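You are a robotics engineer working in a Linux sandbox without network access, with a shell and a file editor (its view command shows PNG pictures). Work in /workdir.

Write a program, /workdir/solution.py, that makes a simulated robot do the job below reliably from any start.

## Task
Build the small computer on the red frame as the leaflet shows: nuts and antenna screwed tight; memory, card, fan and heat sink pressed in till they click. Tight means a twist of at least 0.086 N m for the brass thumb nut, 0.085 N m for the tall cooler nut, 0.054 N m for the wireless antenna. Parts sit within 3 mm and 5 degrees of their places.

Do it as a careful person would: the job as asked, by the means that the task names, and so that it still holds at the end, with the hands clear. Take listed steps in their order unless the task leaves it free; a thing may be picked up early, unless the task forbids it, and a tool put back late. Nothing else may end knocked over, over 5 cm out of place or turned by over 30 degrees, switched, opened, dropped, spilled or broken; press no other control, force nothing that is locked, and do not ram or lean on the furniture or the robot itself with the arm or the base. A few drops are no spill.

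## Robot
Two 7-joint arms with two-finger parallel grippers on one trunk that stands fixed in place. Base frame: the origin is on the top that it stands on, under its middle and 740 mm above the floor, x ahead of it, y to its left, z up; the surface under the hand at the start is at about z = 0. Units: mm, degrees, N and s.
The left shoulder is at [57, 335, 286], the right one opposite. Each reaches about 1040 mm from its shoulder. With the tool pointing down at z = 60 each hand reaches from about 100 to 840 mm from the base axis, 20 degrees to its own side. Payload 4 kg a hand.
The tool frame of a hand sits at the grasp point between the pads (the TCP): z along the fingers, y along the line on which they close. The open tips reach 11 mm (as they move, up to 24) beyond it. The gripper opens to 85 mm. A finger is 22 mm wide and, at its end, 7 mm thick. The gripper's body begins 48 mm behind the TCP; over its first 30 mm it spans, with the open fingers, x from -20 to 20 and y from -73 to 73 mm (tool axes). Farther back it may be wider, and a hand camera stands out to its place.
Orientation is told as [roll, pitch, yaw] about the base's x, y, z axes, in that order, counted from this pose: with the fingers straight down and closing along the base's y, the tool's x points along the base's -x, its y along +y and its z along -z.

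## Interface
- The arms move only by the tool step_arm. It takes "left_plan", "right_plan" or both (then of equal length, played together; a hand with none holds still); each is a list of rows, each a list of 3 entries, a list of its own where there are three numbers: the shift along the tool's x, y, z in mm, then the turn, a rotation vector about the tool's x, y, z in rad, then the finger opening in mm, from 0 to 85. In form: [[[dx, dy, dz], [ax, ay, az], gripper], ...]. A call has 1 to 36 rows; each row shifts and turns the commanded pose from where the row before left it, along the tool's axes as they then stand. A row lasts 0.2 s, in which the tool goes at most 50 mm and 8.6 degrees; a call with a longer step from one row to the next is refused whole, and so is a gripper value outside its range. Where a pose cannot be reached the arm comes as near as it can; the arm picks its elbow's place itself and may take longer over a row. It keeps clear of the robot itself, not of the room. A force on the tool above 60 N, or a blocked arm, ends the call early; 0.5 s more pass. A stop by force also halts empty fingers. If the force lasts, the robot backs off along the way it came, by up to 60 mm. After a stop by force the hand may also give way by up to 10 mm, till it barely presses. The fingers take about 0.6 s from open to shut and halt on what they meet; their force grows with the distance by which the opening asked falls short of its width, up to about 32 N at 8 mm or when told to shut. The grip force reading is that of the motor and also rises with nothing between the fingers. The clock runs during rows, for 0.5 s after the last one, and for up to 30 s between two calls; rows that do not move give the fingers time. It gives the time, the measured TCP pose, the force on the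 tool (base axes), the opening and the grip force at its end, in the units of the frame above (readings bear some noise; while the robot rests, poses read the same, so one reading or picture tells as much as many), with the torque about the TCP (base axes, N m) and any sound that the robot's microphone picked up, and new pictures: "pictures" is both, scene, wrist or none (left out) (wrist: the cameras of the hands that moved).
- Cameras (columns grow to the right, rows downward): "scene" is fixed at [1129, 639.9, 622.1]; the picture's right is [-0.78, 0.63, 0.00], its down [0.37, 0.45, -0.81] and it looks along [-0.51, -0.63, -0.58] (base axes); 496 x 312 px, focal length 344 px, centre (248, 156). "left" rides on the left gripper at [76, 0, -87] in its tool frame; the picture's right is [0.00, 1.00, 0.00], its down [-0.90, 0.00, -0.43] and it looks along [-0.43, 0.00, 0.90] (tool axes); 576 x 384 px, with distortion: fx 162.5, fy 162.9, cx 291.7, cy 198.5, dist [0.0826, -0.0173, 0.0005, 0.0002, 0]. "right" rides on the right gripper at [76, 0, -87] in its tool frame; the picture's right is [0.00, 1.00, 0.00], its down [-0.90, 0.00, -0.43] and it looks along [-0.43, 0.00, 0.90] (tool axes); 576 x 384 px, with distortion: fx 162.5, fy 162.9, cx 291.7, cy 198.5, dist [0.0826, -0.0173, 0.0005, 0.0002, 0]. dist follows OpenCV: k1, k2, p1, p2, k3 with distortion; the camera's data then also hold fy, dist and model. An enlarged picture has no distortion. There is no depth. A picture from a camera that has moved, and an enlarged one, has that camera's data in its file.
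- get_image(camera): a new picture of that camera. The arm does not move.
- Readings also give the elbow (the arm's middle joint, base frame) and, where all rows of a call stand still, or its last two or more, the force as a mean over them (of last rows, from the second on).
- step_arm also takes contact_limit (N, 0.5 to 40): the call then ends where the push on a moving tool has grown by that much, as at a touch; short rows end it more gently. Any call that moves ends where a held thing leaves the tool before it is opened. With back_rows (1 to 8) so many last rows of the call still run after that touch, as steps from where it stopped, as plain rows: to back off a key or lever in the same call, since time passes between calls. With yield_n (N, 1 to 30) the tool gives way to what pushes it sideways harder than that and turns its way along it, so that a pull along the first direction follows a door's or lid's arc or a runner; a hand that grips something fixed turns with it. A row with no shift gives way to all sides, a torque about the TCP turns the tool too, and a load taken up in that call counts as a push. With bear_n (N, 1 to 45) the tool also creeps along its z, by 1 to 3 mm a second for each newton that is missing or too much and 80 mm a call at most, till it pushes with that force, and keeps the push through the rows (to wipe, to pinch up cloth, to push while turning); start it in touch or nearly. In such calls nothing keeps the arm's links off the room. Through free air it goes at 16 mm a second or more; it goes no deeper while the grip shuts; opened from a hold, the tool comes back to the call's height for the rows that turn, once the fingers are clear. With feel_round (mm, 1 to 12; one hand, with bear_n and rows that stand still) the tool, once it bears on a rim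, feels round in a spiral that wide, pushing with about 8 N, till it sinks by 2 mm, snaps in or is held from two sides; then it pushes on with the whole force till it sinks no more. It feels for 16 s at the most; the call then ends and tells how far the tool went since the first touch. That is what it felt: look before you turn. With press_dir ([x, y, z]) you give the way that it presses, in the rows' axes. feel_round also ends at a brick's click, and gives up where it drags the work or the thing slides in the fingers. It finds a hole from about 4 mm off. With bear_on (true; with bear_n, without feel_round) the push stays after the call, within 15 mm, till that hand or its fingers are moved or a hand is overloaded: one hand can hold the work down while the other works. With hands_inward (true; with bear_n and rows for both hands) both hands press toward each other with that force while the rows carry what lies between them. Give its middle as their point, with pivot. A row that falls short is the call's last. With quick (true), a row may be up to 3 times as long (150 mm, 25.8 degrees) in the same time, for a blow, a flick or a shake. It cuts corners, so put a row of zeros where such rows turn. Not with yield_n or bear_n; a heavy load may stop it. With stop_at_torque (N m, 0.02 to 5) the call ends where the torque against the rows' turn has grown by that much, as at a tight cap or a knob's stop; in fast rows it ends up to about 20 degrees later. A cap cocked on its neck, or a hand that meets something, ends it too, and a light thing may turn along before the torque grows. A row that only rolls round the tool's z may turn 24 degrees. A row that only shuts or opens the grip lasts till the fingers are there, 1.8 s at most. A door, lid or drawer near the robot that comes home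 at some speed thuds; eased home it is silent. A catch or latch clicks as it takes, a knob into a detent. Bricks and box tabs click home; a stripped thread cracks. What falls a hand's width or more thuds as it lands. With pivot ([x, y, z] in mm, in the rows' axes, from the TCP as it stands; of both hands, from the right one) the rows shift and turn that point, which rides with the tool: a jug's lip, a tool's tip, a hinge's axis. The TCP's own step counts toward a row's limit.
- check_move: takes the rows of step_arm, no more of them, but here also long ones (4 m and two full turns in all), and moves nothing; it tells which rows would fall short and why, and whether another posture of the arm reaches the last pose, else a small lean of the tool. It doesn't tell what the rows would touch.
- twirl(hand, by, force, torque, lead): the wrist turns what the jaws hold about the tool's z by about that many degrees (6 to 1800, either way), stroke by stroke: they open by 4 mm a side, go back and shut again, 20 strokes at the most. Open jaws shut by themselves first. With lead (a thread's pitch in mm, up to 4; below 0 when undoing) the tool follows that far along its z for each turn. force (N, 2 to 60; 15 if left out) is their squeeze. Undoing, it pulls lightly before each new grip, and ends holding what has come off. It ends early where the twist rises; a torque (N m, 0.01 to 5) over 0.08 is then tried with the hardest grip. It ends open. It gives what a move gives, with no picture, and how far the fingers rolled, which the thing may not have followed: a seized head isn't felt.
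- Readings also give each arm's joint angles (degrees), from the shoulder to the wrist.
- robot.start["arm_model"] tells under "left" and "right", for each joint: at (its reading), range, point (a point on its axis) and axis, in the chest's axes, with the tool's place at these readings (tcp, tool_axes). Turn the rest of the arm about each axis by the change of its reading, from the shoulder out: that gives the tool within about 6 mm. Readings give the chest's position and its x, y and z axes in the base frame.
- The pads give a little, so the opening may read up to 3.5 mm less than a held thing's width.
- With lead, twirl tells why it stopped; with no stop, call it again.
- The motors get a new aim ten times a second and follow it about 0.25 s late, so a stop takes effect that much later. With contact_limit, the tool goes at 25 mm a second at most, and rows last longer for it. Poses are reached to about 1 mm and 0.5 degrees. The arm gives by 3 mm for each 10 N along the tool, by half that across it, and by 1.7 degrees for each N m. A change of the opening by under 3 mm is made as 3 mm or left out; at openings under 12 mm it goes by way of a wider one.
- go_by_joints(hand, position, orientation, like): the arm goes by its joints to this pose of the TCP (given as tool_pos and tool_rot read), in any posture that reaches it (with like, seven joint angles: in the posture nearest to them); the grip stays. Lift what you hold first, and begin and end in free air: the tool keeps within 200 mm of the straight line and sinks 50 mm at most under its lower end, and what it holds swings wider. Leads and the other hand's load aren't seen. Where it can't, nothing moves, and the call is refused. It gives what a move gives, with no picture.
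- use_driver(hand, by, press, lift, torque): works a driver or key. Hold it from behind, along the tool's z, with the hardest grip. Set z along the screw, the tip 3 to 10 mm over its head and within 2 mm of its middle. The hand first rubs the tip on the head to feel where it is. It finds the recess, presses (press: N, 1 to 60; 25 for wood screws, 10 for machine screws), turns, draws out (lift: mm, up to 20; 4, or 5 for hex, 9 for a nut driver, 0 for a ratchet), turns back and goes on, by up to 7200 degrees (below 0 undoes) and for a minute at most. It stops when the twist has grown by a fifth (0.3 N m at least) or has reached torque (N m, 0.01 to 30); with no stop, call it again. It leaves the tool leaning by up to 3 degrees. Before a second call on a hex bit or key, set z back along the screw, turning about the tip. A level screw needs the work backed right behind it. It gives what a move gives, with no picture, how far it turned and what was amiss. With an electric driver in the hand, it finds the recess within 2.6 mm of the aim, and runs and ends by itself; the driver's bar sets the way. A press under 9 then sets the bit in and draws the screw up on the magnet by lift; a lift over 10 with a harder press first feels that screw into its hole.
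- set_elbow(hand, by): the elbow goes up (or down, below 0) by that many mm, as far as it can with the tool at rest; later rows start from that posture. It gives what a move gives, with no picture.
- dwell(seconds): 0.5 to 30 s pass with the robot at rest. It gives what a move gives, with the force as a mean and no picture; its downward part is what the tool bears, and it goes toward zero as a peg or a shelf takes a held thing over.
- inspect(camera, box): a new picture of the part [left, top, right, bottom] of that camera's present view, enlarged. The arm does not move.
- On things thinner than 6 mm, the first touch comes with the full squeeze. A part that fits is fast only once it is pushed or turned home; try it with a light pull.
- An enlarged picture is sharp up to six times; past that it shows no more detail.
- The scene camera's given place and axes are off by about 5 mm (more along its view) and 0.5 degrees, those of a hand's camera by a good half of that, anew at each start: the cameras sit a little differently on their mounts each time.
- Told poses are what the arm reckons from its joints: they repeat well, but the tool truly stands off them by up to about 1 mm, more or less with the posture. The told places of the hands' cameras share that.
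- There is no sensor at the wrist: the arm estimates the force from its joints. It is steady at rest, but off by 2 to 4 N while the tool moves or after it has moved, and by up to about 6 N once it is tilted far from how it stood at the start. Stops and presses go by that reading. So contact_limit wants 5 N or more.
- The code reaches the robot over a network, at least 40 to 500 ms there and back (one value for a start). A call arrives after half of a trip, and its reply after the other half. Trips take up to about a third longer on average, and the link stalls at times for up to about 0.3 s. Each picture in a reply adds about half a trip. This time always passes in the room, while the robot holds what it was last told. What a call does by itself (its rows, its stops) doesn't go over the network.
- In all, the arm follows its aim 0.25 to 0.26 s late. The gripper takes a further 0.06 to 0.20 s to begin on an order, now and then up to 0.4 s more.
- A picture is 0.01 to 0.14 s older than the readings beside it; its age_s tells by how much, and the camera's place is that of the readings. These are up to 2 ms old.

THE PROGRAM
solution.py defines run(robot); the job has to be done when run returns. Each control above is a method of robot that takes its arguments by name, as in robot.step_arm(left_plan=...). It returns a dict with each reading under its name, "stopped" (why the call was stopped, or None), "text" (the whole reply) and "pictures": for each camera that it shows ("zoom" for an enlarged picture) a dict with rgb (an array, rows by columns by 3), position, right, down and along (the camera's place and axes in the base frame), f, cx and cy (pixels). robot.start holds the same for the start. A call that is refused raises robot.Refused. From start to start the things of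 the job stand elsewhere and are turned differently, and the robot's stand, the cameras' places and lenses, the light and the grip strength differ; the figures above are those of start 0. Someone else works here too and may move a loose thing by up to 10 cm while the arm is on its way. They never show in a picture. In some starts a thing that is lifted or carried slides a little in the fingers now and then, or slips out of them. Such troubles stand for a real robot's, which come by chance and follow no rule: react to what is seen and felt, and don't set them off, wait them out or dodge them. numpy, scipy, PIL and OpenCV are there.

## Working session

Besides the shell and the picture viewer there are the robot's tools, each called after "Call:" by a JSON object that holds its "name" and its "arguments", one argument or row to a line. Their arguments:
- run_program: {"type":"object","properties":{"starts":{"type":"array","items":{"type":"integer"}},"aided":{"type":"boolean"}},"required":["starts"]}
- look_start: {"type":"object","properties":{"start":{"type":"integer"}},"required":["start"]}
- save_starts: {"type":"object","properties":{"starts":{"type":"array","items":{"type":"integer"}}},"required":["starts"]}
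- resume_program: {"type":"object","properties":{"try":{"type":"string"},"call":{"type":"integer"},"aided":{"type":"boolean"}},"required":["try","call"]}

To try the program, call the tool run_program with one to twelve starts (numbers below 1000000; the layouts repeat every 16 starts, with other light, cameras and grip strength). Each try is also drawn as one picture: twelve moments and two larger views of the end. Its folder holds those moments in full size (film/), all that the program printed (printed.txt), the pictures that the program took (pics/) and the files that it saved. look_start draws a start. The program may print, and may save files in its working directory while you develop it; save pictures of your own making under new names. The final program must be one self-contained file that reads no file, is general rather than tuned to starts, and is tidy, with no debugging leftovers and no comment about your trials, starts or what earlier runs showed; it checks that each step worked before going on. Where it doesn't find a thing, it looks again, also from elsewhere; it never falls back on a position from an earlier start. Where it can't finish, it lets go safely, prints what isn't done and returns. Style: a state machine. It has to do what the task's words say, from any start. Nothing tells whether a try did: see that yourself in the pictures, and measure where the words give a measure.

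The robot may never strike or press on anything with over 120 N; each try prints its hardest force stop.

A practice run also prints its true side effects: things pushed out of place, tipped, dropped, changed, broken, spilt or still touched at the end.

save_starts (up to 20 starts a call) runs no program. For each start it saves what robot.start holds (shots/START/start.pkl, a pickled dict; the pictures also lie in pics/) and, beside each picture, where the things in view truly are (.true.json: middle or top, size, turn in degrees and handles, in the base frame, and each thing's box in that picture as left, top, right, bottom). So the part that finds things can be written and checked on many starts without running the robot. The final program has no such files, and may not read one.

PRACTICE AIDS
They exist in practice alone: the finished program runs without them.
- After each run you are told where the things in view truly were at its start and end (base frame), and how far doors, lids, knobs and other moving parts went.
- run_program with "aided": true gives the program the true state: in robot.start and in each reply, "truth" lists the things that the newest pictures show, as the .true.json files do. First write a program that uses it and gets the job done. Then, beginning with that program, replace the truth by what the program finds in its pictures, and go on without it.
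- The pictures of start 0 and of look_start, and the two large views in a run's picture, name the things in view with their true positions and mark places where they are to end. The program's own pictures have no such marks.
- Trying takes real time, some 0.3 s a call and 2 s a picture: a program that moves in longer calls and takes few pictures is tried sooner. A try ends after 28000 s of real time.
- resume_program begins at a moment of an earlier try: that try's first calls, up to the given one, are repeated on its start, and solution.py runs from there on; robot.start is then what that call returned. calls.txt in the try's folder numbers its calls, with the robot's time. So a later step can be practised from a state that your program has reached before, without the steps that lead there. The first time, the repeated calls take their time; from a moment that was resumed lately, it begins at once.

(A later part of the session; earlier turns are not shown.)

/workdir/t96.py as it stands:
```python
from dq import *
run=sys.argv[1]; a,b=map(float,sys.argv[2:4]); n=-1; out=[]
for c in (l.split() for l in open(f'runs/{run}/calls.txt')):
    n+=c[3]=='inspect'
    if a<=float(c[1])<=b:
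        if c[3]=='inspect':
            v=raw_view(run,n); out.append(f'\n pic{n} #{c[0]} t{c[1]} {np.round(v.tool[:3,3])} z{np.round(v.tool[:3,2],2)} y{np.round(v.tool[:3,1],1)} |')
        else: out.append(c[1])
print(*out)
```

Call:
{"name": "run_program", "arguments": {
  "starts": [126,133,135,136,137,139,141,142,143,144,145]
}}

```text
start 126: the program ran to its end; ended at 1716 s after 619 calls; force stops 0; side effects: none; picture: runs/026_start126/film.png
truly, at the start (base frame, mm): small power supply middle [694.0, 394.0, 26.0], turned 164.0 degrees; mini motherboard middle [725.0, -295.0, 46.0], turned 90.0 degrees; processor chip middle [780.0, 370.0, 19.0], turned 90.0 degrees; copper cooler block middle [565.0, -380.0, 19.0], turned 90.0 degrees; storage drive middle [540.0, 200.0, 56.0], turned 90.0 degrees; storage drive middle [540.0, 305.0, 56.0], turned 90.0 degrees; brass thumb nut middle [687.0, 303.0, 14.0], turned -140.0 degrees; brass thumb nut middle [480.0, 396.0, 8.0], turned -116.0 degrees; tall cooler nut middle [535.0, 45.0, 25.0], turned 90.0 degrees; tall cooler nut middle [535.0, 105.0, 25.0], turned 90.0 degrees; memory module middle [735.0, 180.0, 25.0], turned 90.0 degrees; memory module middle [735.0, 225.0, 25.0], turned 90.0 degrees; cooler fan middle [513.0, -301.0, 14.0], turned 179.0 degrees; chipset heat sink middle [602.0, -190.0, 15.0], turned -110.0 degrees; slim graphics card middle [531.0, -237.0, 14.0], turned 159.0 degrees; wireless antenna middle [595.0, 375.0, 35.0], turned 90.0 degrees
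truly, at the end (base frame, mm): small power supply middle [642.0, 83.0, 34.0], turned 90.0 degrees; mini motherboard middle [685.0, -66.0, 44.0], turned 90.0 degrees; processor chip middle [659.0, -70.0, 32.0], turned 90.0 degrees; copper cooler block middle [661.0, -71.0, 48.0], turned 90.0 degrees; storage drive middle [767.0, 82.0, 64.0], turned 90.0 degrees; storage drive middle [727.0, 82.0, 64.0], turned 89.0 degrees; brass thumb nut middle [609.0, -140.0, 34.0], turned -142.0 degrees; brass thumb nut middle [759.0, 10.0, 34.0], turned -88.0 degrees; tall cooler nut middle [700.0, -71.0, 56.0], turned -110.0 degrees; tall cooler nut middle [620.0, -70.0, 57.0], turned 179.0 degrees; memory module middle [672.0, -20.0, 45.0], turned 89.0 degrees; memory module middle [672.0, 4.0, 45.0], turned 90.0 degrees; cooler fan middle [661.0, -71.0, 64.0], turned 91.0 degrees; chipset heat sink middle [721.0, -106.0, 35.0], turned -90.0 degrees; slim graphics card middle [752.0, -76.0, 58.0], turned 90.0 degrees; wireless antenna middle [655.0, -140.0, 85.0], turned -29.0 degrees
brass thumb nut, line_up: it slipped out of the fingers
brass thumb nut, locate: it is gone from where it was
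brass thumb nut, locate: it is gone from where it was
tall cooler nut, screw: the turning was stopped (stopped in row 7 (left hand): the held thing left the tool; the commanded pose is now the measured one)
The computer is built.

start 133: the program ran to its end; ended at 1519 s after 570 calls; force stops 0; side effects: none; picture: runs/026_start133/film.png
truly, at the start (base frame, mm): small power supply middle [750.0, 300.0, 26.0], turned 90.0 degrees; mini motherboard middle [725.0, -295.0, 46.0], turned 90.0 degrees; processor chip middle [780.0, 370.0, 19.0], turned 90.0 degrees; copper cooler block middle [565.0, -380.0, 19.0], turned 90.0 degrees; storage drive middle [540.0, 200.0, 56.0], turned 90.0 degrees; storage drive middle [540.0, 305.0, 56.0], turned 90.0 degrees; brass thumb nut middle [677.0, 303.0, 14.0], turned -85.0 degrees; brass thumb nut middle [840.0, 300.0, 7.0], turned 91.0 degrees; tall cooler nut middle [535.0, 45.0, 25.0], turned 90.0 degrees; tall cooler nut middle [535.0, 105.0, 25.0], turned 90.0 degrees; memory module middle [735.0, 180.0, 25.0], turned 90.0 degrees; memory module middle [735.0, 225.0, 25.0], turned 90.0 degrees; cooler fan middle [501.0, -232.0, 13.0], turned 155.0 degrees; chipset heat sink middle [576.0, -297.0, 15.0], turned -61.0 degrees; slim graphics card middle [497.0, -118.0, 36.0], turned 63.0 degrees; wireless antenna middle [595.0, 375.0, 35.0], turned 90.0 degrees
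truly, at the end (base frame, mm): small power supply middle [749.0, 270.0, 26.0], turned 91.0 degrees; mini motherboard middle [684.0, -66.0, 44.0], turned 90.0 degrees; processor chip middle [659.0, -70.0, 32.0], turned 90.0 degrees; copper cooler block middle [660.0, -70.0, 48.0], turned 89.0 degrees; storage drive middle [540.0, 200.0, 56.0], turned 90.0 degrees; storage drive middle [540.0, 305.0, 56.0], turned 90.0 degrees; brass thumb nut middle [610.0, -140.0, 34.0], turned 154.0 degrees; brass thumb nut middle [760.0, 9.0, 34.0], turned -5.0 degrees; tall cooler nut middle [699.0, -71.0, 56.0], turned -112.0 degrees; tall cooler nut middle [619.0, -70.0, 57.0], turned -134.0 degrees; memory module middle [672.0, -20.0, 45.0], turned 89.0 degrees; memory module middle [735.0, 225.0, 25.0], turned 90.0 degrees; cooler fan middle [660.0, -70.0, 64.0], turned 179.0 degrees; chipset heat sink middle [720.0, -106.0, 35.0], turned 90.0 degrees; slim graphics card middle [497.0, -119.0, 36.0], turned 63.0 degrees; wireless antenna middle [595.0, 375.0, 35.0], turned 90.0 degrees
processor, pick: the fingers did not shut on it
memory module, pick: the fingers met something
memory module, pick: the fingers met something
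memory module, pick: the fingers met something
memory module, pick: the fingers met something
memory module, pick: the fingers met something
memory module, pick: the fingers met something
memory module, pick: the fingers met something
memory module, pick: the fingers met something
memory module, pick: the fingers met something
memory module, pick: the fingers met something
memory module, pick: the fingers met something
memory module, pick: the fingers met something
memory module, pick: the fingers met something
memory module, pick: the fingers met something
memory module, pick: the fingers met something
memory module, pick: the fingers met something
Not done: memory module, antenna, graphics card, drive, drive, power supply.

start 135: the program ran to its end; ended at 1744 s after 625 calls; force stops 0; side effects: none; picture: runs/026_start135/film.png
truly, at the start (base frame, mm): small power supply middle [650.0, 300.0, 26.0], turned 90.0 degrees; mini motherboard middle [625.0, -295.0, 46.0], turned 90.0 degrees; processor chip middle [680.0, 370.0, 19.0], turned 90.0 degrees; copper cooler block middle [465.0, -380.0, 19.0], turned 90.0 degrees; storage drive middle [440.0, 200.0, 56.0], turned 90.0 degrees; storage drive middle [440.0, 305.0, 56.0], turned 90.0 degrees; brass thumb nut middle [370.0, 385.0, 8.0], turned -85.0 degrees; brass thumb nut middle [587.0, 358.0, 14.0], turned -48.0 degrees; tall cooler nut middle [435.0, 45.0, 25.0], turned 90.0 degrees; tall cooler nut middle [435.0, 105.0, 25.0], turned 90.0 degrees; memory module middle [635.0, 180.0, 25.0], turned 90.0 degrees; memory module middle [635.0, 225.0, 25.0], turned 90.0 degrees; cooler fan middle [365.0, -261.0, 8.0], turned -100.0 degrees; chipset heat sink middle [503.0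, -281.0, 15.0], turned 66.0 degrees; slim graphics card middle [435.0, -75.0, 38.0], turned 90.0 degrees; wireless antenna middle [495.0, 375.0, 35.0], turned 90.0 degrees
truly, at the end (base frame, mm): small power supply middle [543.0, 83.0, 34.0], turned 90.0 degrees; mini motherboard middle [586.0, -64.0, 43.0], turned 90.0 degrees; processor chip middle [560.0, -69.0, 32.0], turned 90.0 degrees; copper cooler block middle [562.0, -70.0, 48.0], turned 90.0 degrees; storage drive middle [668.0, 83.0, 64.0], turned 90.0 degrees; storage drive middle [628.0, 82.0, 64.0], turned 90.0 degrees; brass thumb nut middle [660.0, 10.0, 34.0], turned 112.0 degrees; brass thumb nut middle [510.0, -140.0, 34.0], turned -79.0 degrees; tall cooler nut middle [601.0, -70.0, 56.0], turned -112.0 degrees; tall cooler nut middle [521.0, -69.0, 57.0], turned 58.0 degrees; memory module middle [573.0, -18.0, 46.0], turned 90.0 degrees; memory module middle [573.0, 5.0, 45.0], turned 90.0 degrees; cooler fan middle [562.0, -70.0, 64.0], turned -90.0 degrees; chipset heat sink middle [621.0, -105.0, 35.0], turned 90.0 degrees; slim graphics card middle [652.0, -75.0, 58.0], turned 90.0 degrees; wireless antenna middle [555.0, -138.0, 85.0], turned 131.0 degrees
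processor, line_up: it has twisted in the fingers
memory module, line_up: it slipped out of the fingers
memory module, recover: the left arm did not arrive (out of reach)
The computer is built.

start 136: the program ran to its end; ended at 1684 s after 611 calls; force stops 0; side effects: none; picture: runs/026_start136/film.png
truly, at the start (base frame, mm): small power supply middle [676.0, 329.0, 26.0], turned 157.0 degrees; mini motherboard middle [725.0, -295.0, 46.0], turned 90.0 degrees; processor chip middle [780.0, 370.0, 19.0], turned 90.0 degrees; copper cooler block middle [565.0, -380.0, 19.0], turned 90.0 degrees; storage drive middle [540.0, 200.0, 56.0], turned 90.0 degrees; storage drive middle [540.0, 305.0, 56.0], turned 90.0 degrees; brass thumb nut middle [630.0, 425.0, 7.0], turned 179.0 degrees; brass thumb nut middle [513.0, 316.0, 14.0], turned -72.0 degrees; tall cooler nut middle [535.0, 45.0, 25.0], turned 90.0 degrees; tall cooler nut middle [535.0, 105.0, 25.0], turned 90.0 degrees; memory module middle [735.0, 180.0, 25.0], turned 90.0 degrees; memory module middle [735.0, 225.0, 25.0], turned 90.0 degrees; cooler fan middle [541.0, -261.0, 14.0], turned -13.0 degrees; chipset heat sink middle [469.0, -242.0, 9.0], turned -45.0 degrees; slim graphics card middle [535.0, -75.0, 38.0], turned 90.0 degrees; wireless antenna middle [595.0, 375.0, 35.0], turned 90.0 degrees
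truly, at the end (base frame, mm): small power supply middle [642.0, 84.0, 34.0], turned 90.0 degrees; mini motherboard middle [685.0, -65.0, 44.0], turned 90.0 degrees; processor chip middle [659.0, -69.0, 32.0], turned 90.0 degrees; copper cooler block middle [661.0, -69.0, 48.0], turned 88.0 degrees; storage drive middle [767.0, 83.0, 64.0], turned 90.0 degrees; storage drive middle [727.0, 83.0, 64.0], turned 90.0 degrees; brass thumb nut middle [760.0, 10.0, 34.0], turned 16.0 degrees; brass thumb nut middle [609.0, -139.0, 34.0], turned -106.0 degrees; tall cooler nut middle [700.0, -70.0, 56.0], turned -116.0 degrees; tall cooler nut middle [620.0, -69.0, 57.0], turned -114.0 degrees; memory module middle [672.0, -19.0, 45.0], turned 89.0 degrees; memory module middle [672.0, 5.0, 45.0], turned 90.0 degrees; cooler fan middle [661.0, -69.0, 64.0], turned -91.0 degrees; chipset heat sink middle [720.0, -105.0, 35.0], turned 90.0 degrees; slim graphics card middle [751.0, -75.0, 58.0], turned 89.0 degrees; wireless antenna middle [654.0, -139.0, 85.0], turned -22.0 degrees
cooler, pick: it is not where it was
cooler, locate: it is gone from where it was
drive, line_up: the frame is not where it was
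The computer is built.

start 137: the program ran to its end; ended at 1784 s after 585 calls; force stops 0; side effects: none; picture: runs/026_start137/film.png
truly, at the start (base frame, mm): small power supply middle [700.0, 250.0, 26.0], turned 90.0 degrees; mini motherboard middle [675.0, -345.0, 46.0], turned 90.0 degrees; processor chip middle [730.0, 320.0, 19.0], turned 90.0 degrees; copper cooler block middle [515.0, -430.0, 19.0], turned 90.0 degrees; storage drive middle [490.0, 150.0, 56.0], turned 90.0 degrees; storage drive middle [490.0, 255.0, 56.0], turned 90.0 degrees; brass thumb nut middle [671.0, 326.0, 14.0], turned -175.0 degrees; brass thumb nut middle [600.0, 373.0, 8.0], turned 27.0 degrees; tall cooler nut middle [485.0, -5.0, 25.0], turned 90.0 degrees; tall cooler nut middle [485.0, 55.0, 25.0], turned 90.0 degrees; memory module middle [685.0, 130.0, 25.0], turned 90.0 degrees; memory module middle [685.0, 175.0, 25.0], turned 90.0 degrees; cooler fan middle [407.0, -321.0, 8.0], turned 117.0 degrees; chipset heat sink middle [498.0, -225.0, 15.0], turned 155.0 degrees; slim graphics card middle [485.0, -125.0, 38.0], turned 90.0 degrees; wireless antenna middle [545.0, 325.0, 35.0], turned 90.0 degrees
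truly, at the end (base frame, mm): small power supply middle [593.0, 33.0, 34.0], turned 90.0 degrees; mini motherboard middle [635.0, -116.0, 44.0], turned 90.0 degrees; processor chip middle [610.0, -120.0, 32.0], turned 90.0 degrees; copper cooler block middle [611.0, -121.0, 48.0], turned 91.0 degrees; storage drive middle [718.0, 33.0, 64.0], turned 90.0 degrees; storage drive middle [678.0, 32.0, 64.0], turned 90.0 degrees; brass thumb nut middle [560.0, -190.0, 34.0], turned 42.0 degrees; brass thumb nut middle [710.0, -40.0, 34.0], turned -76.0 degrees; tall cooler nut middle [650.0, -121.0, 56.0], turned 125.0 degrees; tall cooler nut middle [570.0, -120.0, 57.0], turned -110.0 degrees; memory module middle [623.0, -70.0, 45.0], turned 90.0 degrees; memory module middle [623.0, -46.0, 45.0], turned 89.0 degrees; cooler fan middle [612.0, -121.0, 64.0], turned 91.0 degrees; chipset heat sink middle [671.0, -156.0, 35.0], turned 90.0 degrees; slim graphics card middle [702.0, -126.0, 58.0], turned 90.0 degrees; wireless antenna middle [605.0, -190.0, 85.0], turned 114.0 degrees
The computer is built.

start 139: the program ran to its end; ended at 1568 s after 576 calls; force stops 0; side effects: none; picture: runs/026_start139/film.png
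truly, at the start (base frame, mm): small power supply middle [750.0, 300.0, 26.0], turned 90.0 degrees; mini motherboard middle [725.0, -295.0, 46.0], turned 90.0 degrees; processor chip middle [780.0, 370.0, 19.0], turned 90.0 degrees; copper cooler block middle [565.0, -380.0, 19.0], turned 90.0 degrees; storage drive middle [540.0, 200.0, 56.0], turned 90.0 degrees; storage drive middle [540.0, 305.0, 56.0], turned 90.0 degrees; brass thumb nut middle [482.0, 416.0, 8.0], turned 113.0 degrees; brass thumb nut middle [547.0, 388.0, 14.0], turned 140.0 degrees; tall cooler nut middle [535.0, 45.0, 25.0], turned 90.0 degrees; tall cooler nut middle [535.0, 105.0, 25.0], turned 90.0 degrees; memory module middle [735.0, 180.0, 25.0], turned 90.0 degrees; memory module middle [735.0, 225.0, 25.0], turned 90.0 degrees; cooler fan middle [497.0, -278.0, 12.0], turned -33.0 degrees; chipset heat sink middle [615.0, -321.0, 15.0], turned -13.0 degrees; slim graphics card middle [468.0, -140.0, 16.0], turned -103.0 degrees; wireless antenna middle [595.0, 375.0, 35.0], turned 90.0 degrees
truly, at the end (base frame, mm): small power supply middle [643.0, 83.0, 34.0], turned 90.0 degrees; mini motherboard middle [685.0, -65.0, 43.0], turned 89.0 degrees; processor chip middle [659.0, -69.0, 32.0], turned 90.0 degrees; copper cooler block middle [660.0, -69.0, 48.0], turned 89.0 degrees; storage drive middle [768.0, 82.0, 64.0], turned 90.0 degrees; storage drive middle [727.0, 83.0, 64.0], turned 89.0 degrees; brass thumb nut middle [760.0, 10.0, 34.0], turned -42.0 degrees; brass thumb nut middle [609.0, -139.0, 34.0], turned 103.0 degrees; tall cooler nut middle [700.0, -70.0, 56.0], turned -111.0 degrees; tall cooler nut middle [620.0, -70.0, 57.0], turned -149.0 degrees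; memory module middle [672.0, -19.0, 45.0], turned 89.0 degrees; memory module middle [673.0, 5.0, 46.0], turned 89.0 degrees; cooler fan middle [660.0, -69.0, 64.0], turned 0.0 degrees; chipset heat sink middle [720.0, -105.0, 35.0], turned 90.0 degrees; slim graphics card middle [751.0, -76.0, 58.0], turned 90.0 degrees; wireless antenna middle [654.0, -139.0, 85.0], turned -11.0 degrees
The computer is built.

start 141: the program ran to its end; ended at 1686 s after 978 calls; force stops 0; side effects: pc nut0 is still touched; picture: runs/026_start141/film.png
truly, at the start (base frame, mm): small power supply middle [750.0, 300.0, 26.0], turned 90.0 degrees; mini motherboard middle [725.0, -295.0, 46.0], turned 90.0 degrees; processor chip middle [780.0, 370.0, 19.0], turned 90.0 degrees; copper cooler block middle [565.0, -380.0, 19.0], turned 90.0 degrees; storage drive middle [540.0, 200.0, 56.0], turned 90.0 degrees; storage drive middle [540.0, 305.0, 56.0], turned 90.0 degrees; brass thumb nut middle [488.0, 316.0, 7.0], turned -95.0 degrees; brass thumb nut middle [627.0, 424.0, 7.0], turned 177.0 degrees; tall cooler nut middle [535.0, 45.0, 25.0], turned 90.0 degrees; tall cooler nut middle [535.0, 105.0, 25.0], turned 90.0 degrees; memory module middle [735.0, 180.0, 25.0], turned 90.0 degrees; memory module middle [735.0, 225.0, 25.0], turned 90.0 degrees; cooler fan middle [597.0, -282.0, 14.0], turned -103.0 degrees; chipset heat sink middle [513.0, -174.0, 15.0], turned 167.0 degrees; slim graphics card middle [535.0, -75.0, 38.0], turned 90.0 degrees; wireless antenna middle [595.0, 375.0, 35.0], turned 90.0 degrees
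truly, at the end (base frame, mm): small power supply middle [750.0, 300.0, 26.0], turned 90.0 degrees; mini motherboard middle [686.0, -65.0, 44.0], turned 90.0 degrees; processor chip middle [780.0, 370.0, 19.0], turned 90.0 degrees; copper cooler block middle [565.0, -380.0, 19.0], turned 90.0 degrees; storage drive middle [540.0, 200.0, 56.0], turned 90.0 degrees; storage drive middle [540.0, 305.0, 56.0], turned 90.0 degrees; brass thumb nut middle [429.0, 278.0, 81.0], turned 4.0 degrees; brass thumb nut middle [610.0, -140.0, 34.0], turned 31.0 degrees; tall cooler nut middle [535.0, 45.0, 25.0], turned 90.0 degrees; tall cooler nut middle [535.0, 105.0, 25.0], turned 90.0 degrees; memory module middle [735.0, 180.0, 25.0], turned 90.0 degrees; memory module middle [735.0, 225.0, 25.0], turned 90.0 degrees; cooler fan middle [597.0, -282.0, 14.0], turned -103.0 degrees; chipset heat sink middle [513.0, -174.0, 15.0], turned 167.0 degrees; slim graphics card middle [535.0, -75.0, 38.0], turned 90.0 degrees; wireless antenna middle [595.0, 375.0, 35.0], turned 90.0 degrees
brass thumb nut, choose: it is nowhere to be seen
brass thumb nut, choose: it is nowhere to be seen
brass thumb nut, choose: it is nowhere to be seen
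brass thumb nut, choose: it is nowhere to be seen
brass thumb nut, choose: it is nowhere to be seen
brass thumb nut, choose: it is nowhere to be seen
brass thumb nut, choose: it is nowhere to be seen
brass thumb nut, choose: it is nowhere to be seen
brass thumb nut, choose: it is nowhere to be seen
brass thumb nut, line_up: it slipped out of the fingers
brass thumb nut, locate: it is gone from where it was
brass thumb nut, pick: it is not where it was
brass thumb nut, put_down: the right arm did not arrive (out of reach)
brass thumb nut, put_down: the right arm did not arrive (out of reach)
brass thumb nut, put_down: the right arm did not arrive (out of reach)
brass thumb nut, put_down: the right arm did not arrive (out of reach)
while finishing: the right arm did not arrive (out of reach)
while finishing: the right arm did not arrive (out of reach)
Not done: brass thumb nut, heat sink, processor, cooler, tall cooler nut, tall cooler nut, fan, memory module, memory module, antenna, graphics card, drive, drive, power supply.

start 142: the program ran to its end; ended at 1590 s after 581 calls; force stops 0; side effects: none; picture: runs/026_start142/film.png
truly, at the start (base frame, mm): small power supply middle [694.0, 394.0, 26.0], turned 164.0 degrees; mini motherboard middle [725.0, -295.0, 46.0], turned 90.0 degrees; processor chip middle [780.0, 370.0, 19.0], turned 90.0 degrees; copper cooler block middle [565.0, -380.0, 19.0], turned 90.0 degrees; storage drive middle [540.0, 200.0, 56.0], turned 90.0 degrees; storage drive middle [540.0, 305.0, 56.0], turned 90.0 degrees; brass thumb nut middle [687.0, 303.0, 14.0], turned -140.0 degrees; brass thumb nut middle [480.0, 396.0, 8.0], turned -116.0 degrees; tall cooler nut middle [535.0, 45.0, 25.0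], turned 90.0 degrees; tall cooler nut middle [535.0, 105.0, 25.0], turned 90.0 degrees; memory module middle [735.0, 180.0, 25.0], turned 90.0 degrees; memory module middle [735.0, 225.0, 25.0], turned 90.0 degrees; cooler fan middle [513.0, -301.0, 14.0], turned 179.0 degrees; chipset heat sink middle [602.0, -190.0, 15.0], turned -110.0 degrees; slim graphics card middle [530.0, -237.0, 14.0], turned 159.0 degrees; wireless antenna middle [595.0, 375.0, 35.0], turned 90.0 degrees
truly, at the end (base frame, mm): small power supply middle [643.0, 84.0, 34.0], turned 90.0 degrees; mini motherboard middle [685.0, -65.0, 44.0], turned 90.0 degrees; processor chip middle [660.0, -69.0, 32.0], turned 90.0 degrees; copper cooler block middle [662.0, -70.0, 48.0], turned 90.0 degrees; storage drive middle [767.0, 83.0, 64.0], turned 90.0 degrees; storage drive middle [727.0, 83.0, 64.0], turned 90.0 degrees; brass thumb nut middle [610.0, -140.0, 34.0], turned 76.0 degrees; brass thumb nut middle [760.0, 10.0, 34.0], turned -88.0 degrees; tall cooler nut middle [701.0, -70.0, 56.0], turned 75.0 degrees; tall cooler nut middle [620.0, -70.0, 57.0], turned 122.0 degrees; memory module middle [673.0, -19.0, 46.0], turned 90.0 degrees; memory module middle [673.0, 5.0, 45.0], turned 90.0 degrees; cooler fan middle [662.0, -70.0, 64.0], turned -89.0 degrees; chipset heat sink middle [721.0, -105.0, 35.0], turned -90.0 degrees; slim graphics card middle [752.0, -75.0, 58.0], turned 90.0 degrees; wireless antenna middle [655.0, -139.0, 85.0], turned 112.0 degrees
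drive, line_up: the frame is not where it was
The computer is built.

start 143: the program ran to its end; ended at 1651 s after 598 calls; force stops 1, the hardest at 60 N; side effects: none; picture: runs/026_start143/film.png
truly, at the start (base frame, mm): small power supply middle [650.0, 300.0, 26.0], turned 90.0 degrees; mini motherboard middle [625.0, -295.0, 46.0], turned 90.0 degrees; processor chip middle [680.0, 370.0, 19.0], turned 90.0 degrees; copper cooler block middle [465.0, -380.0, 19.0], turned 90.0 degrees; storage drive middle [440.0, 200.0, 56.0], turned 90.0 degrees; storage drive middle [440.0, 305.0, 56.0], turned 90.0 degrees; brass thumb nut middle [420.0, 421.0, 7.0], turned 180.0 degrees; brass thumb nut middle [597.0, 427.0, 8.0], turned 122.0 degrees; tall cooler nut middle [435.0, 45.0, 25.0], turned 90.0 degrees; tall cooler nut middle [435.0, 105.0, 25.0], turned 90.0 degrees; memory module middle [635.0, 180.0, 25.0], turned 90.0 degrees; memory module middle [635.0, 225.0, 25.0], turned 90.0 degrees; cooler fan middle [399.0, -246.0, 13.0], turned -117.0 degrees; chipset heat sink middle [516.0, -217.0, 15.0], turned 102.0 degrees; slim graphics card middle [382.0, -106.0, 12.0], turned -91.0 degrees; wireless antenna middle [495.0, 375.0, 35.0], turned 90.0 degrees
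truly, at the end (base frame, mm): small power supply middle [544.0, 83.0, 34.0], turned 89.0 degrees; mini motherboard middle [584.0, -66.0, 44.0], turned 90.0 degrees; processor chip middle [559.0, -70.0, 32.0], turned 90.0 degrees; copper cooler block middle [559.0, -71.0, 48.0], turned 90.0 degrees; storage drive middle [668.0, 82.0, 64.0], turned 89.0 degrees; storage drive middle [628.0, 82.0, 64.0], turned 89.0 degrees; brass thumb nut middle [508.0, -140.0, 34.0], turned 10.0 degrees; brass thumb nut middle [660.0, 9.0, 34.0], turned -42.0 degrees; tall cooler nut middle [599.0, -71.0, 56.0], turned -95.0 degrees; tall cooler nut middle [519.0, -70.0, 57.0], turned -69.0 degrees; memory module middle [571.0, -20.0, 45.0], turned 90.0 degrees; memory module middle [572.0, 4.0, 46.0], turned 90.0 degrees; cooler fan middle [559.0, -71.0, 64.0], turned -89.0 degrees; chipset heat sink middle [620.0, -106.0, 35.0], turned 90.0 degrees; slim graphics card middle [651.0, -76.0, 58.0], turned 90.0 degrees; wireless antenna middle [554.0, -140.0, 85.0], turned -26.0 degrees
graphics card, pick: the fingers did not shut on it
power supply, locate: it is gone from where it was
The computer is built.

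start 144: the program ran to its end; ended at 1590 s after 592 calls; force stops 0; side effects: none; picture: runs/026_start144/film.png
truly, at the start (base frame, mm): small power supply middle [750.0, 300.0, 26.0], turned 90.0 degrees; mini motherboard middle [725.0, -295.0, 46.0], turned 90.0 degrees; processor chip middle [780.0, 370.0, 19.0], turned 90.0 degrees; copper cooler block middle [565.0, -380.0, 19.0], turned 90.0 degrees; storage drive middle [540.0, 200.0, 56.0], turned 90.0 degrees; storage drive middle [540.0, 305.0, 56.0], turned 90.0 degrees; brass thumb nut middle [476.0, 220.0, 8.0], turned 112.0 degrees; brass thumb nut middle [694.0, 355.0, 14.0], turned 140.0 degrees; tall cooler nut middle [535.0, 45.0, 25.0], turned 90.0 degrees; tall cooler nut middle [535.0, 105.0, 25.0], turned 90.0 degrees; memory module middle [735.0, 180.0, 25.0], turned 90.0 degrees; memory module middle [735.0, 225.0, 25.0], turned 90.0 degrees; cooler fan middle [522.0, -300.0, 14.0], turned 119.0 degrees; chipset heat sink middle [533.0, -203.0, 15.0], turned 71.0 degrees; slim graphics card middle [535.0, -75.0, 38.0], turned 90.0 degrees; wireless antenna middle [595.0, 375.0, 35.0], turned 90.0 degrees
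truly, at the end (base frame, mm): small power supply middle [644.0, 84.0, 34.0], turned 90.0 degrees; mini motherboard middle [685.0, -64.0, 44.0], turned 90.0 degrees; processor chip middle [660.0, -69.0, 32.0], turned 90.0 degrees; copper cooler block middle [661.0, -70.0, 48.0], turned 90.0 degrees; storage drive middle [767.0, 83.0, 64.0], turned 90.0 degrees; storage drive middle [728.0, 83.0, 64.0], turned 90.0 degrees; brass thumb nut middle [609.0, -139.0, 34.0], turned -41.0 degrees; brass thumb nut middle [760.0, 10.0, 34.0], turned 102.0 degrees; tall cooler nut middle [700.0, -69.0, 56.0], turned -69.0 degrees; tall cooler nut middle [620.0, -69.0, 57.0], turned -92.0 degrees; memory module middle [673.0, -18.0, 46.0], turned 90.0 degrees; memory module middle [673.0, 6.0, 45.0], turned 90.0 degrees; cooler fan middle [662.0, -70.0, 64.0], turned 90.0 degrees; chipset heat sink middle [721.0, -104.0, 35.0], turned 90.0 degrees; slim graphics card middle [752.0, -75.0, 58.0], turned 90.0 degrees; wireless antenna middle [655.0, -138.0, 85.0], turned -27.0 degrees
processor, pick: the fingers did not shut on it
graphics card, seat: it does not go in
The computer is built.

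start 145: the program ran to its end; ended at 2411 s after 1004 calls; force stops 0; side effects: none; picture: runs/026_start145/film.png
truly, at the start (base frame, mm): small power supply middle [629.0, 435.0, 26.0], turned -105.0 degrees; mini motherboard middle [675.0, -245.0, 46.0], turned 90.0 degrees; processor chip middle [730.0, 420.0, 19.0], turned 90.0 degrees; copper cooler block middle [515.0, -330.0, 19.0], turned 90.0 degrees; storage drive middle [490.0, 250.0, 56.0], turned 90.0 degrees; storage drive middle [490.0, 355.0, 56.0], turned 90.0 degrees; brass thumb nut middle [468.0, 423.0, 14.0], turned 142.0 degrees; brass thumb nut middle [403.0, 321.0, 8.0], turned 119.0 degrees; tall cooler nut middle [485.0, 95.0, 25.0], turned 90.0 degrees; tall cooler nut middle [485.0, 155.0, 25.0], turned 90.0 degrees; memory module middle [685.0, 230.0, 25.0], turned 90.0 degrees; memory module middle [685.0, 275.0, 25.0], turned 90.0 degrees; cooler fan middle [549.0, -207.0, 14.0], turned -70.0 degrees; chipset heat sink middle [426.0, 5.0, 9.0], turned -90.0 degrees; slim graphics card middle [485.0, -25.0, 38.0], turned 90.0 degrees; wireless antenna middle [545.0, 425.0, 35.0], turned 90.0 degrees
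truly, at the end (base frame, mm): small power supply middle [594.0, 133.0, 34.0], turned -90.0 degrees; mini motherboard middle [634.0, -14.0, 44.0], turned 90.0 degrees; processor chip middle [609.0, -19.0, 32.0], turned 90.0 degrees; copper cooler block middle [610.0, -19.0, 48.0], turned 89.0 degrees; storage drive middle [718.0, 132.0, 64.0], turned 90.0 degrees; storage drive middle [678.0, 133.0, 64.0], turned 90.0 degrees; brass thumb nut middle [710.0, 60.0, 34.0], turned 98.0 degrees; brass thumb nut middle [560.0, -90.0, 34.0], turned -97.0 degrees; tall cooler nut middle [650.0, -19.0, 56.0], turned 149.0 degrees; tall cooler nut middle [569.0, -19.0, 57.0], turned -105.0 degrees; memory module middle [622.0, 31.0, 45.0], turned 90.0 degrees; memory module middle [622.0, 55.0, 45.0], turned 90.0 degrees; cooler fan middle [610.0, -19.0, 64.0], turned -91.0 degrees; chipset heat sink middle [670.0, -54.0, 35.0], turned 90.0 degrees; slim graphics card middle [701.0, -25.0, 58.0], turned 90.0 degrees; wireless antenna middle [604.0, -88.0, 85.0], turned -91.0 degrees
heat sink, put_down: it slipped out of the fingers
heat sink, locate: it is gone from where it was
processor, line_up: it slipped out of the fingers
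processor, locate: it is gone from where it was
processor, locate: it is gone from where it was
processor, pick: there is no way to take hold of it
processor, shove: it cannot be pushed into the open
processor, pick: there is no way to take hold of it
processor, shove: it cannot be pushed into the open
processor, pick: there is no way to take hold of it
processor, shove: it cannot be pushed into the open
processor, pick: there is no way to take hold of it
processor, shove: it cannot be pushed into the open
processor, pick: there is no way to take hold of it
processor, locate: it is gone from where it was
processor, choose: it is nowhere to be seen
processor, choose: it is nowhere to be seen
drive, verify: it sits 4.8 mm aside, 0.8 mm high and 3 degrees off
The computer is built.
```

```bash
cd /workdir; export OMP_NUM_THREADS=1; python3 t96.py 026_start133 1150 1260 | cut -c1-190 | tail -26; echo; tail -60 runs/026_start141/calls.txt | awk '{printf "%s:%s ",$2,substr($4,1,4)}'; python3 t96.py 026_start141 1560 1700 | cut -c1-190 | tail -22; cat t52.py
```

```text
1158.7 1159.5 1187.5 1188.8 1194.4 1197.1 
 pic120 #388 t1197.3 [ 491. -234.   94.] z[ 0. -0. -1.] y[ 0.2 -1.   0. ] | 1201.0 
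 pic121 #390 t1201.2 [ 497. -223.   95.] z[-0.  0. -1.] y[-0.9 -0.4  0. ] | 1204.0 
 pic122 #392 t1204.2 [ 493. -109.  163.] z[ 0. -0. -1.] y[-0.8 -0.6  0. ] | 1207.6 
 pic123 #394 t1207.7 [ 490. -122.  163.] z[ 0. -0. -1.] y[ 0.4 -0.9  0. ] | 1212.6 
 pic124 #396 t1212.8 [ 497. -234.   59.] z[ 0.08  0.03 -1.  ] y[-0.4 -0.9 -0.1] | 1215.3 1217.2 
 pic125 #399 t1217.4 [ 498. -232.   32.] z[ 0.08  0.03 -1.  ] y[-0.4 -0.9 -0.1] | 1219.0 1220.6 1224.2 
 pic126 #403 t1224.4 [662. -70. 117.] z[-0.09 -0.   -1.  ] y[-0. -1.  0.] | 1227.1 
 pic127 #405 t1227.2 [662. -70.  92.] z[-0.09 -0.   -1.  ] y[-0. -1.  0.] | 1229.3 1231.2 1232.4 1235.1 1236.1 1238.0 1239.0 1240.3 1244.2 1247.7 
 pic128 #416 t1247.9 [725. 181. 135.] z[ 0.  0. -1.] y[-0.2 -1.  -0. ] | 1251.2 
 pic129 #418 t1251.4 [735. 190. 136.] z[ 0.  0. -1.] y[-1.  0. -0.] | 1257.1 
 pic130 #420 t1257.2 [736. 179.  77.] z[ 0.  0. -1.] y[-0. -1. -0.] | 1259.6

1536.9:insp 1540.7:step 1540.8:insp 1548.5:step 1548.5:insp 1550.6:step 1552.0:step 1552.0:insp 1553.5:step 1555.2:step 1557.3:step 1558.7:step 1560.7:step 1560.8:insp 1563.7:step 1563.8:insp 1567.1:step 1567.1:insp 1571.2:step 1571.3:insp 1574.5:step 1574.6:insp 1576.9:step 1577.0:insp 1583.3:step 1583.3:insp 1585.8:step 1585.9:insp 1592.8:step 1592.9:insp 1595.7:step 1595.8:insp 1599.0:step 1599.1:insp 1605.9:step 1613.9:step 1614.7:step 1614.7:insp 1622.8:step 1623.6:step 1626.2:step 1626.3:insp 1630.2:step 1630.2:insp 1640.5:step 1648.4:step 1649.5:step 1649.6:insp 1651.6:step 1653.2:step 1653.3:insp 1654.8:step 1660.0:step 1667.9:step 1669.7:step 1674.6:step 1679.2:step 1683.7:step 1684.6:step 1685.5:step 1560.7 
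 pic518 #932 t1560.8 [657. -14. 229.] z[ 0.08 -0.04 -1.  ] y[-0.9  0.5 -0.1] | 1563.7 
 pic519 #934 t1563.8 [543. 223. 181.] z[ 0.  0. -1.] y[-1.   0.1 -0. ] | 1567.1 
 pic520 #936 t1567.1 [533. 216. 182.] z[ 0.  0. -1.] y[-0.2 -1.  -0. ] | 1571.2 
 pic521 #938 t1571.3 [534. 210. 240.] z[ 0. -0. -1.] y[ 0.4 -0.9  0. ] | 1574.5 
 pic522 #940 t1574.6 [546. 204. 242.] z[ 0.  0. -1.] y[1.  0.3 0. ] | 1576.9 
 pic523 #942 t1577.0 [526. 224. 140.] z[-0.  0. -1.] y[ 1.   0.3 -0. ] | 1583.3 
 pic524 #944 t1583.3 [525. 243. 140.] z[ 0. -0. -1.] y[-1.  0. -0.] | 1585.8 
 pic525 #946 t1585.9 [526. 246.  90.] z[-0.    0.01 -1.  ] y[-1.  0.  0.] | 1592.8 
 pic526 #948 t1592.9 [529. 227.  90.] z[-0.    0.01 -1.  ] y[1.  0.3 0. ] | 1595.7 
 pic527 #950 t1595.8 [544. 192. 193.] z[ 0. -0. -1.] y[1.  0.3 0. ] | 1599.0 
 pic528 #952 t1599.1 [534. 198. 193.] z[ 0.  0. -1.] y[ 0.4 -0.9 -0. ] | 1605.9 1613.9 1614.7 
 pic529 #956 t1614.7 [510. 234.  56.] z[ 0.71  0.02 -0.71] y[-0.  1.  0.] | 1622.8 1623.6 1626.2 
 pic530 #960 t1626.3 [518. 231. 134.] z[ 0.  0. -1.] y[ 0.5 -0.9 -0. ] | 1630.2 
 pic531 #962 t1630.2 [529. 227.  89.] z[ 0.  0. -1.] y[1.  0.3 0. ] | 1640.5 1648.4 1649.5 
 pic532 #966 t1649.6 [513. 235.  57.] z[ 0.26  0.01 -0.97] y[-0.  1.  0.] | 1651.6 1653.2 
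 pic533 #969 t1653.3 [513. 235.  35.] z[ 0.26  0.01 -0.97] y[-0.  1.  0.] | 1654.8 1660.0 1667.9 1669.7 1674.6 1679.2 1683.7 1684.6 1685.5
from dq import *
ims=[]
for a in sys.argv[2:]:
    s,n,*box=a.split(':'); run=f'{sys.argv[1]}_start{s}'; im=np.array(Image.open(zooms(run)[int(n)]).convert('RGB'))
    x0,y0,w=map(int,box) if box else (0,0,im.shape[1]); im=im[y0:y0+w*2//3,x0:x0+w]
    ims.append(np.uint8(255*(cv2.resize(im,(780,520),interpolation=cv2.INTER_CUBIC)/255)**.7))
sheet(ims,2)
```

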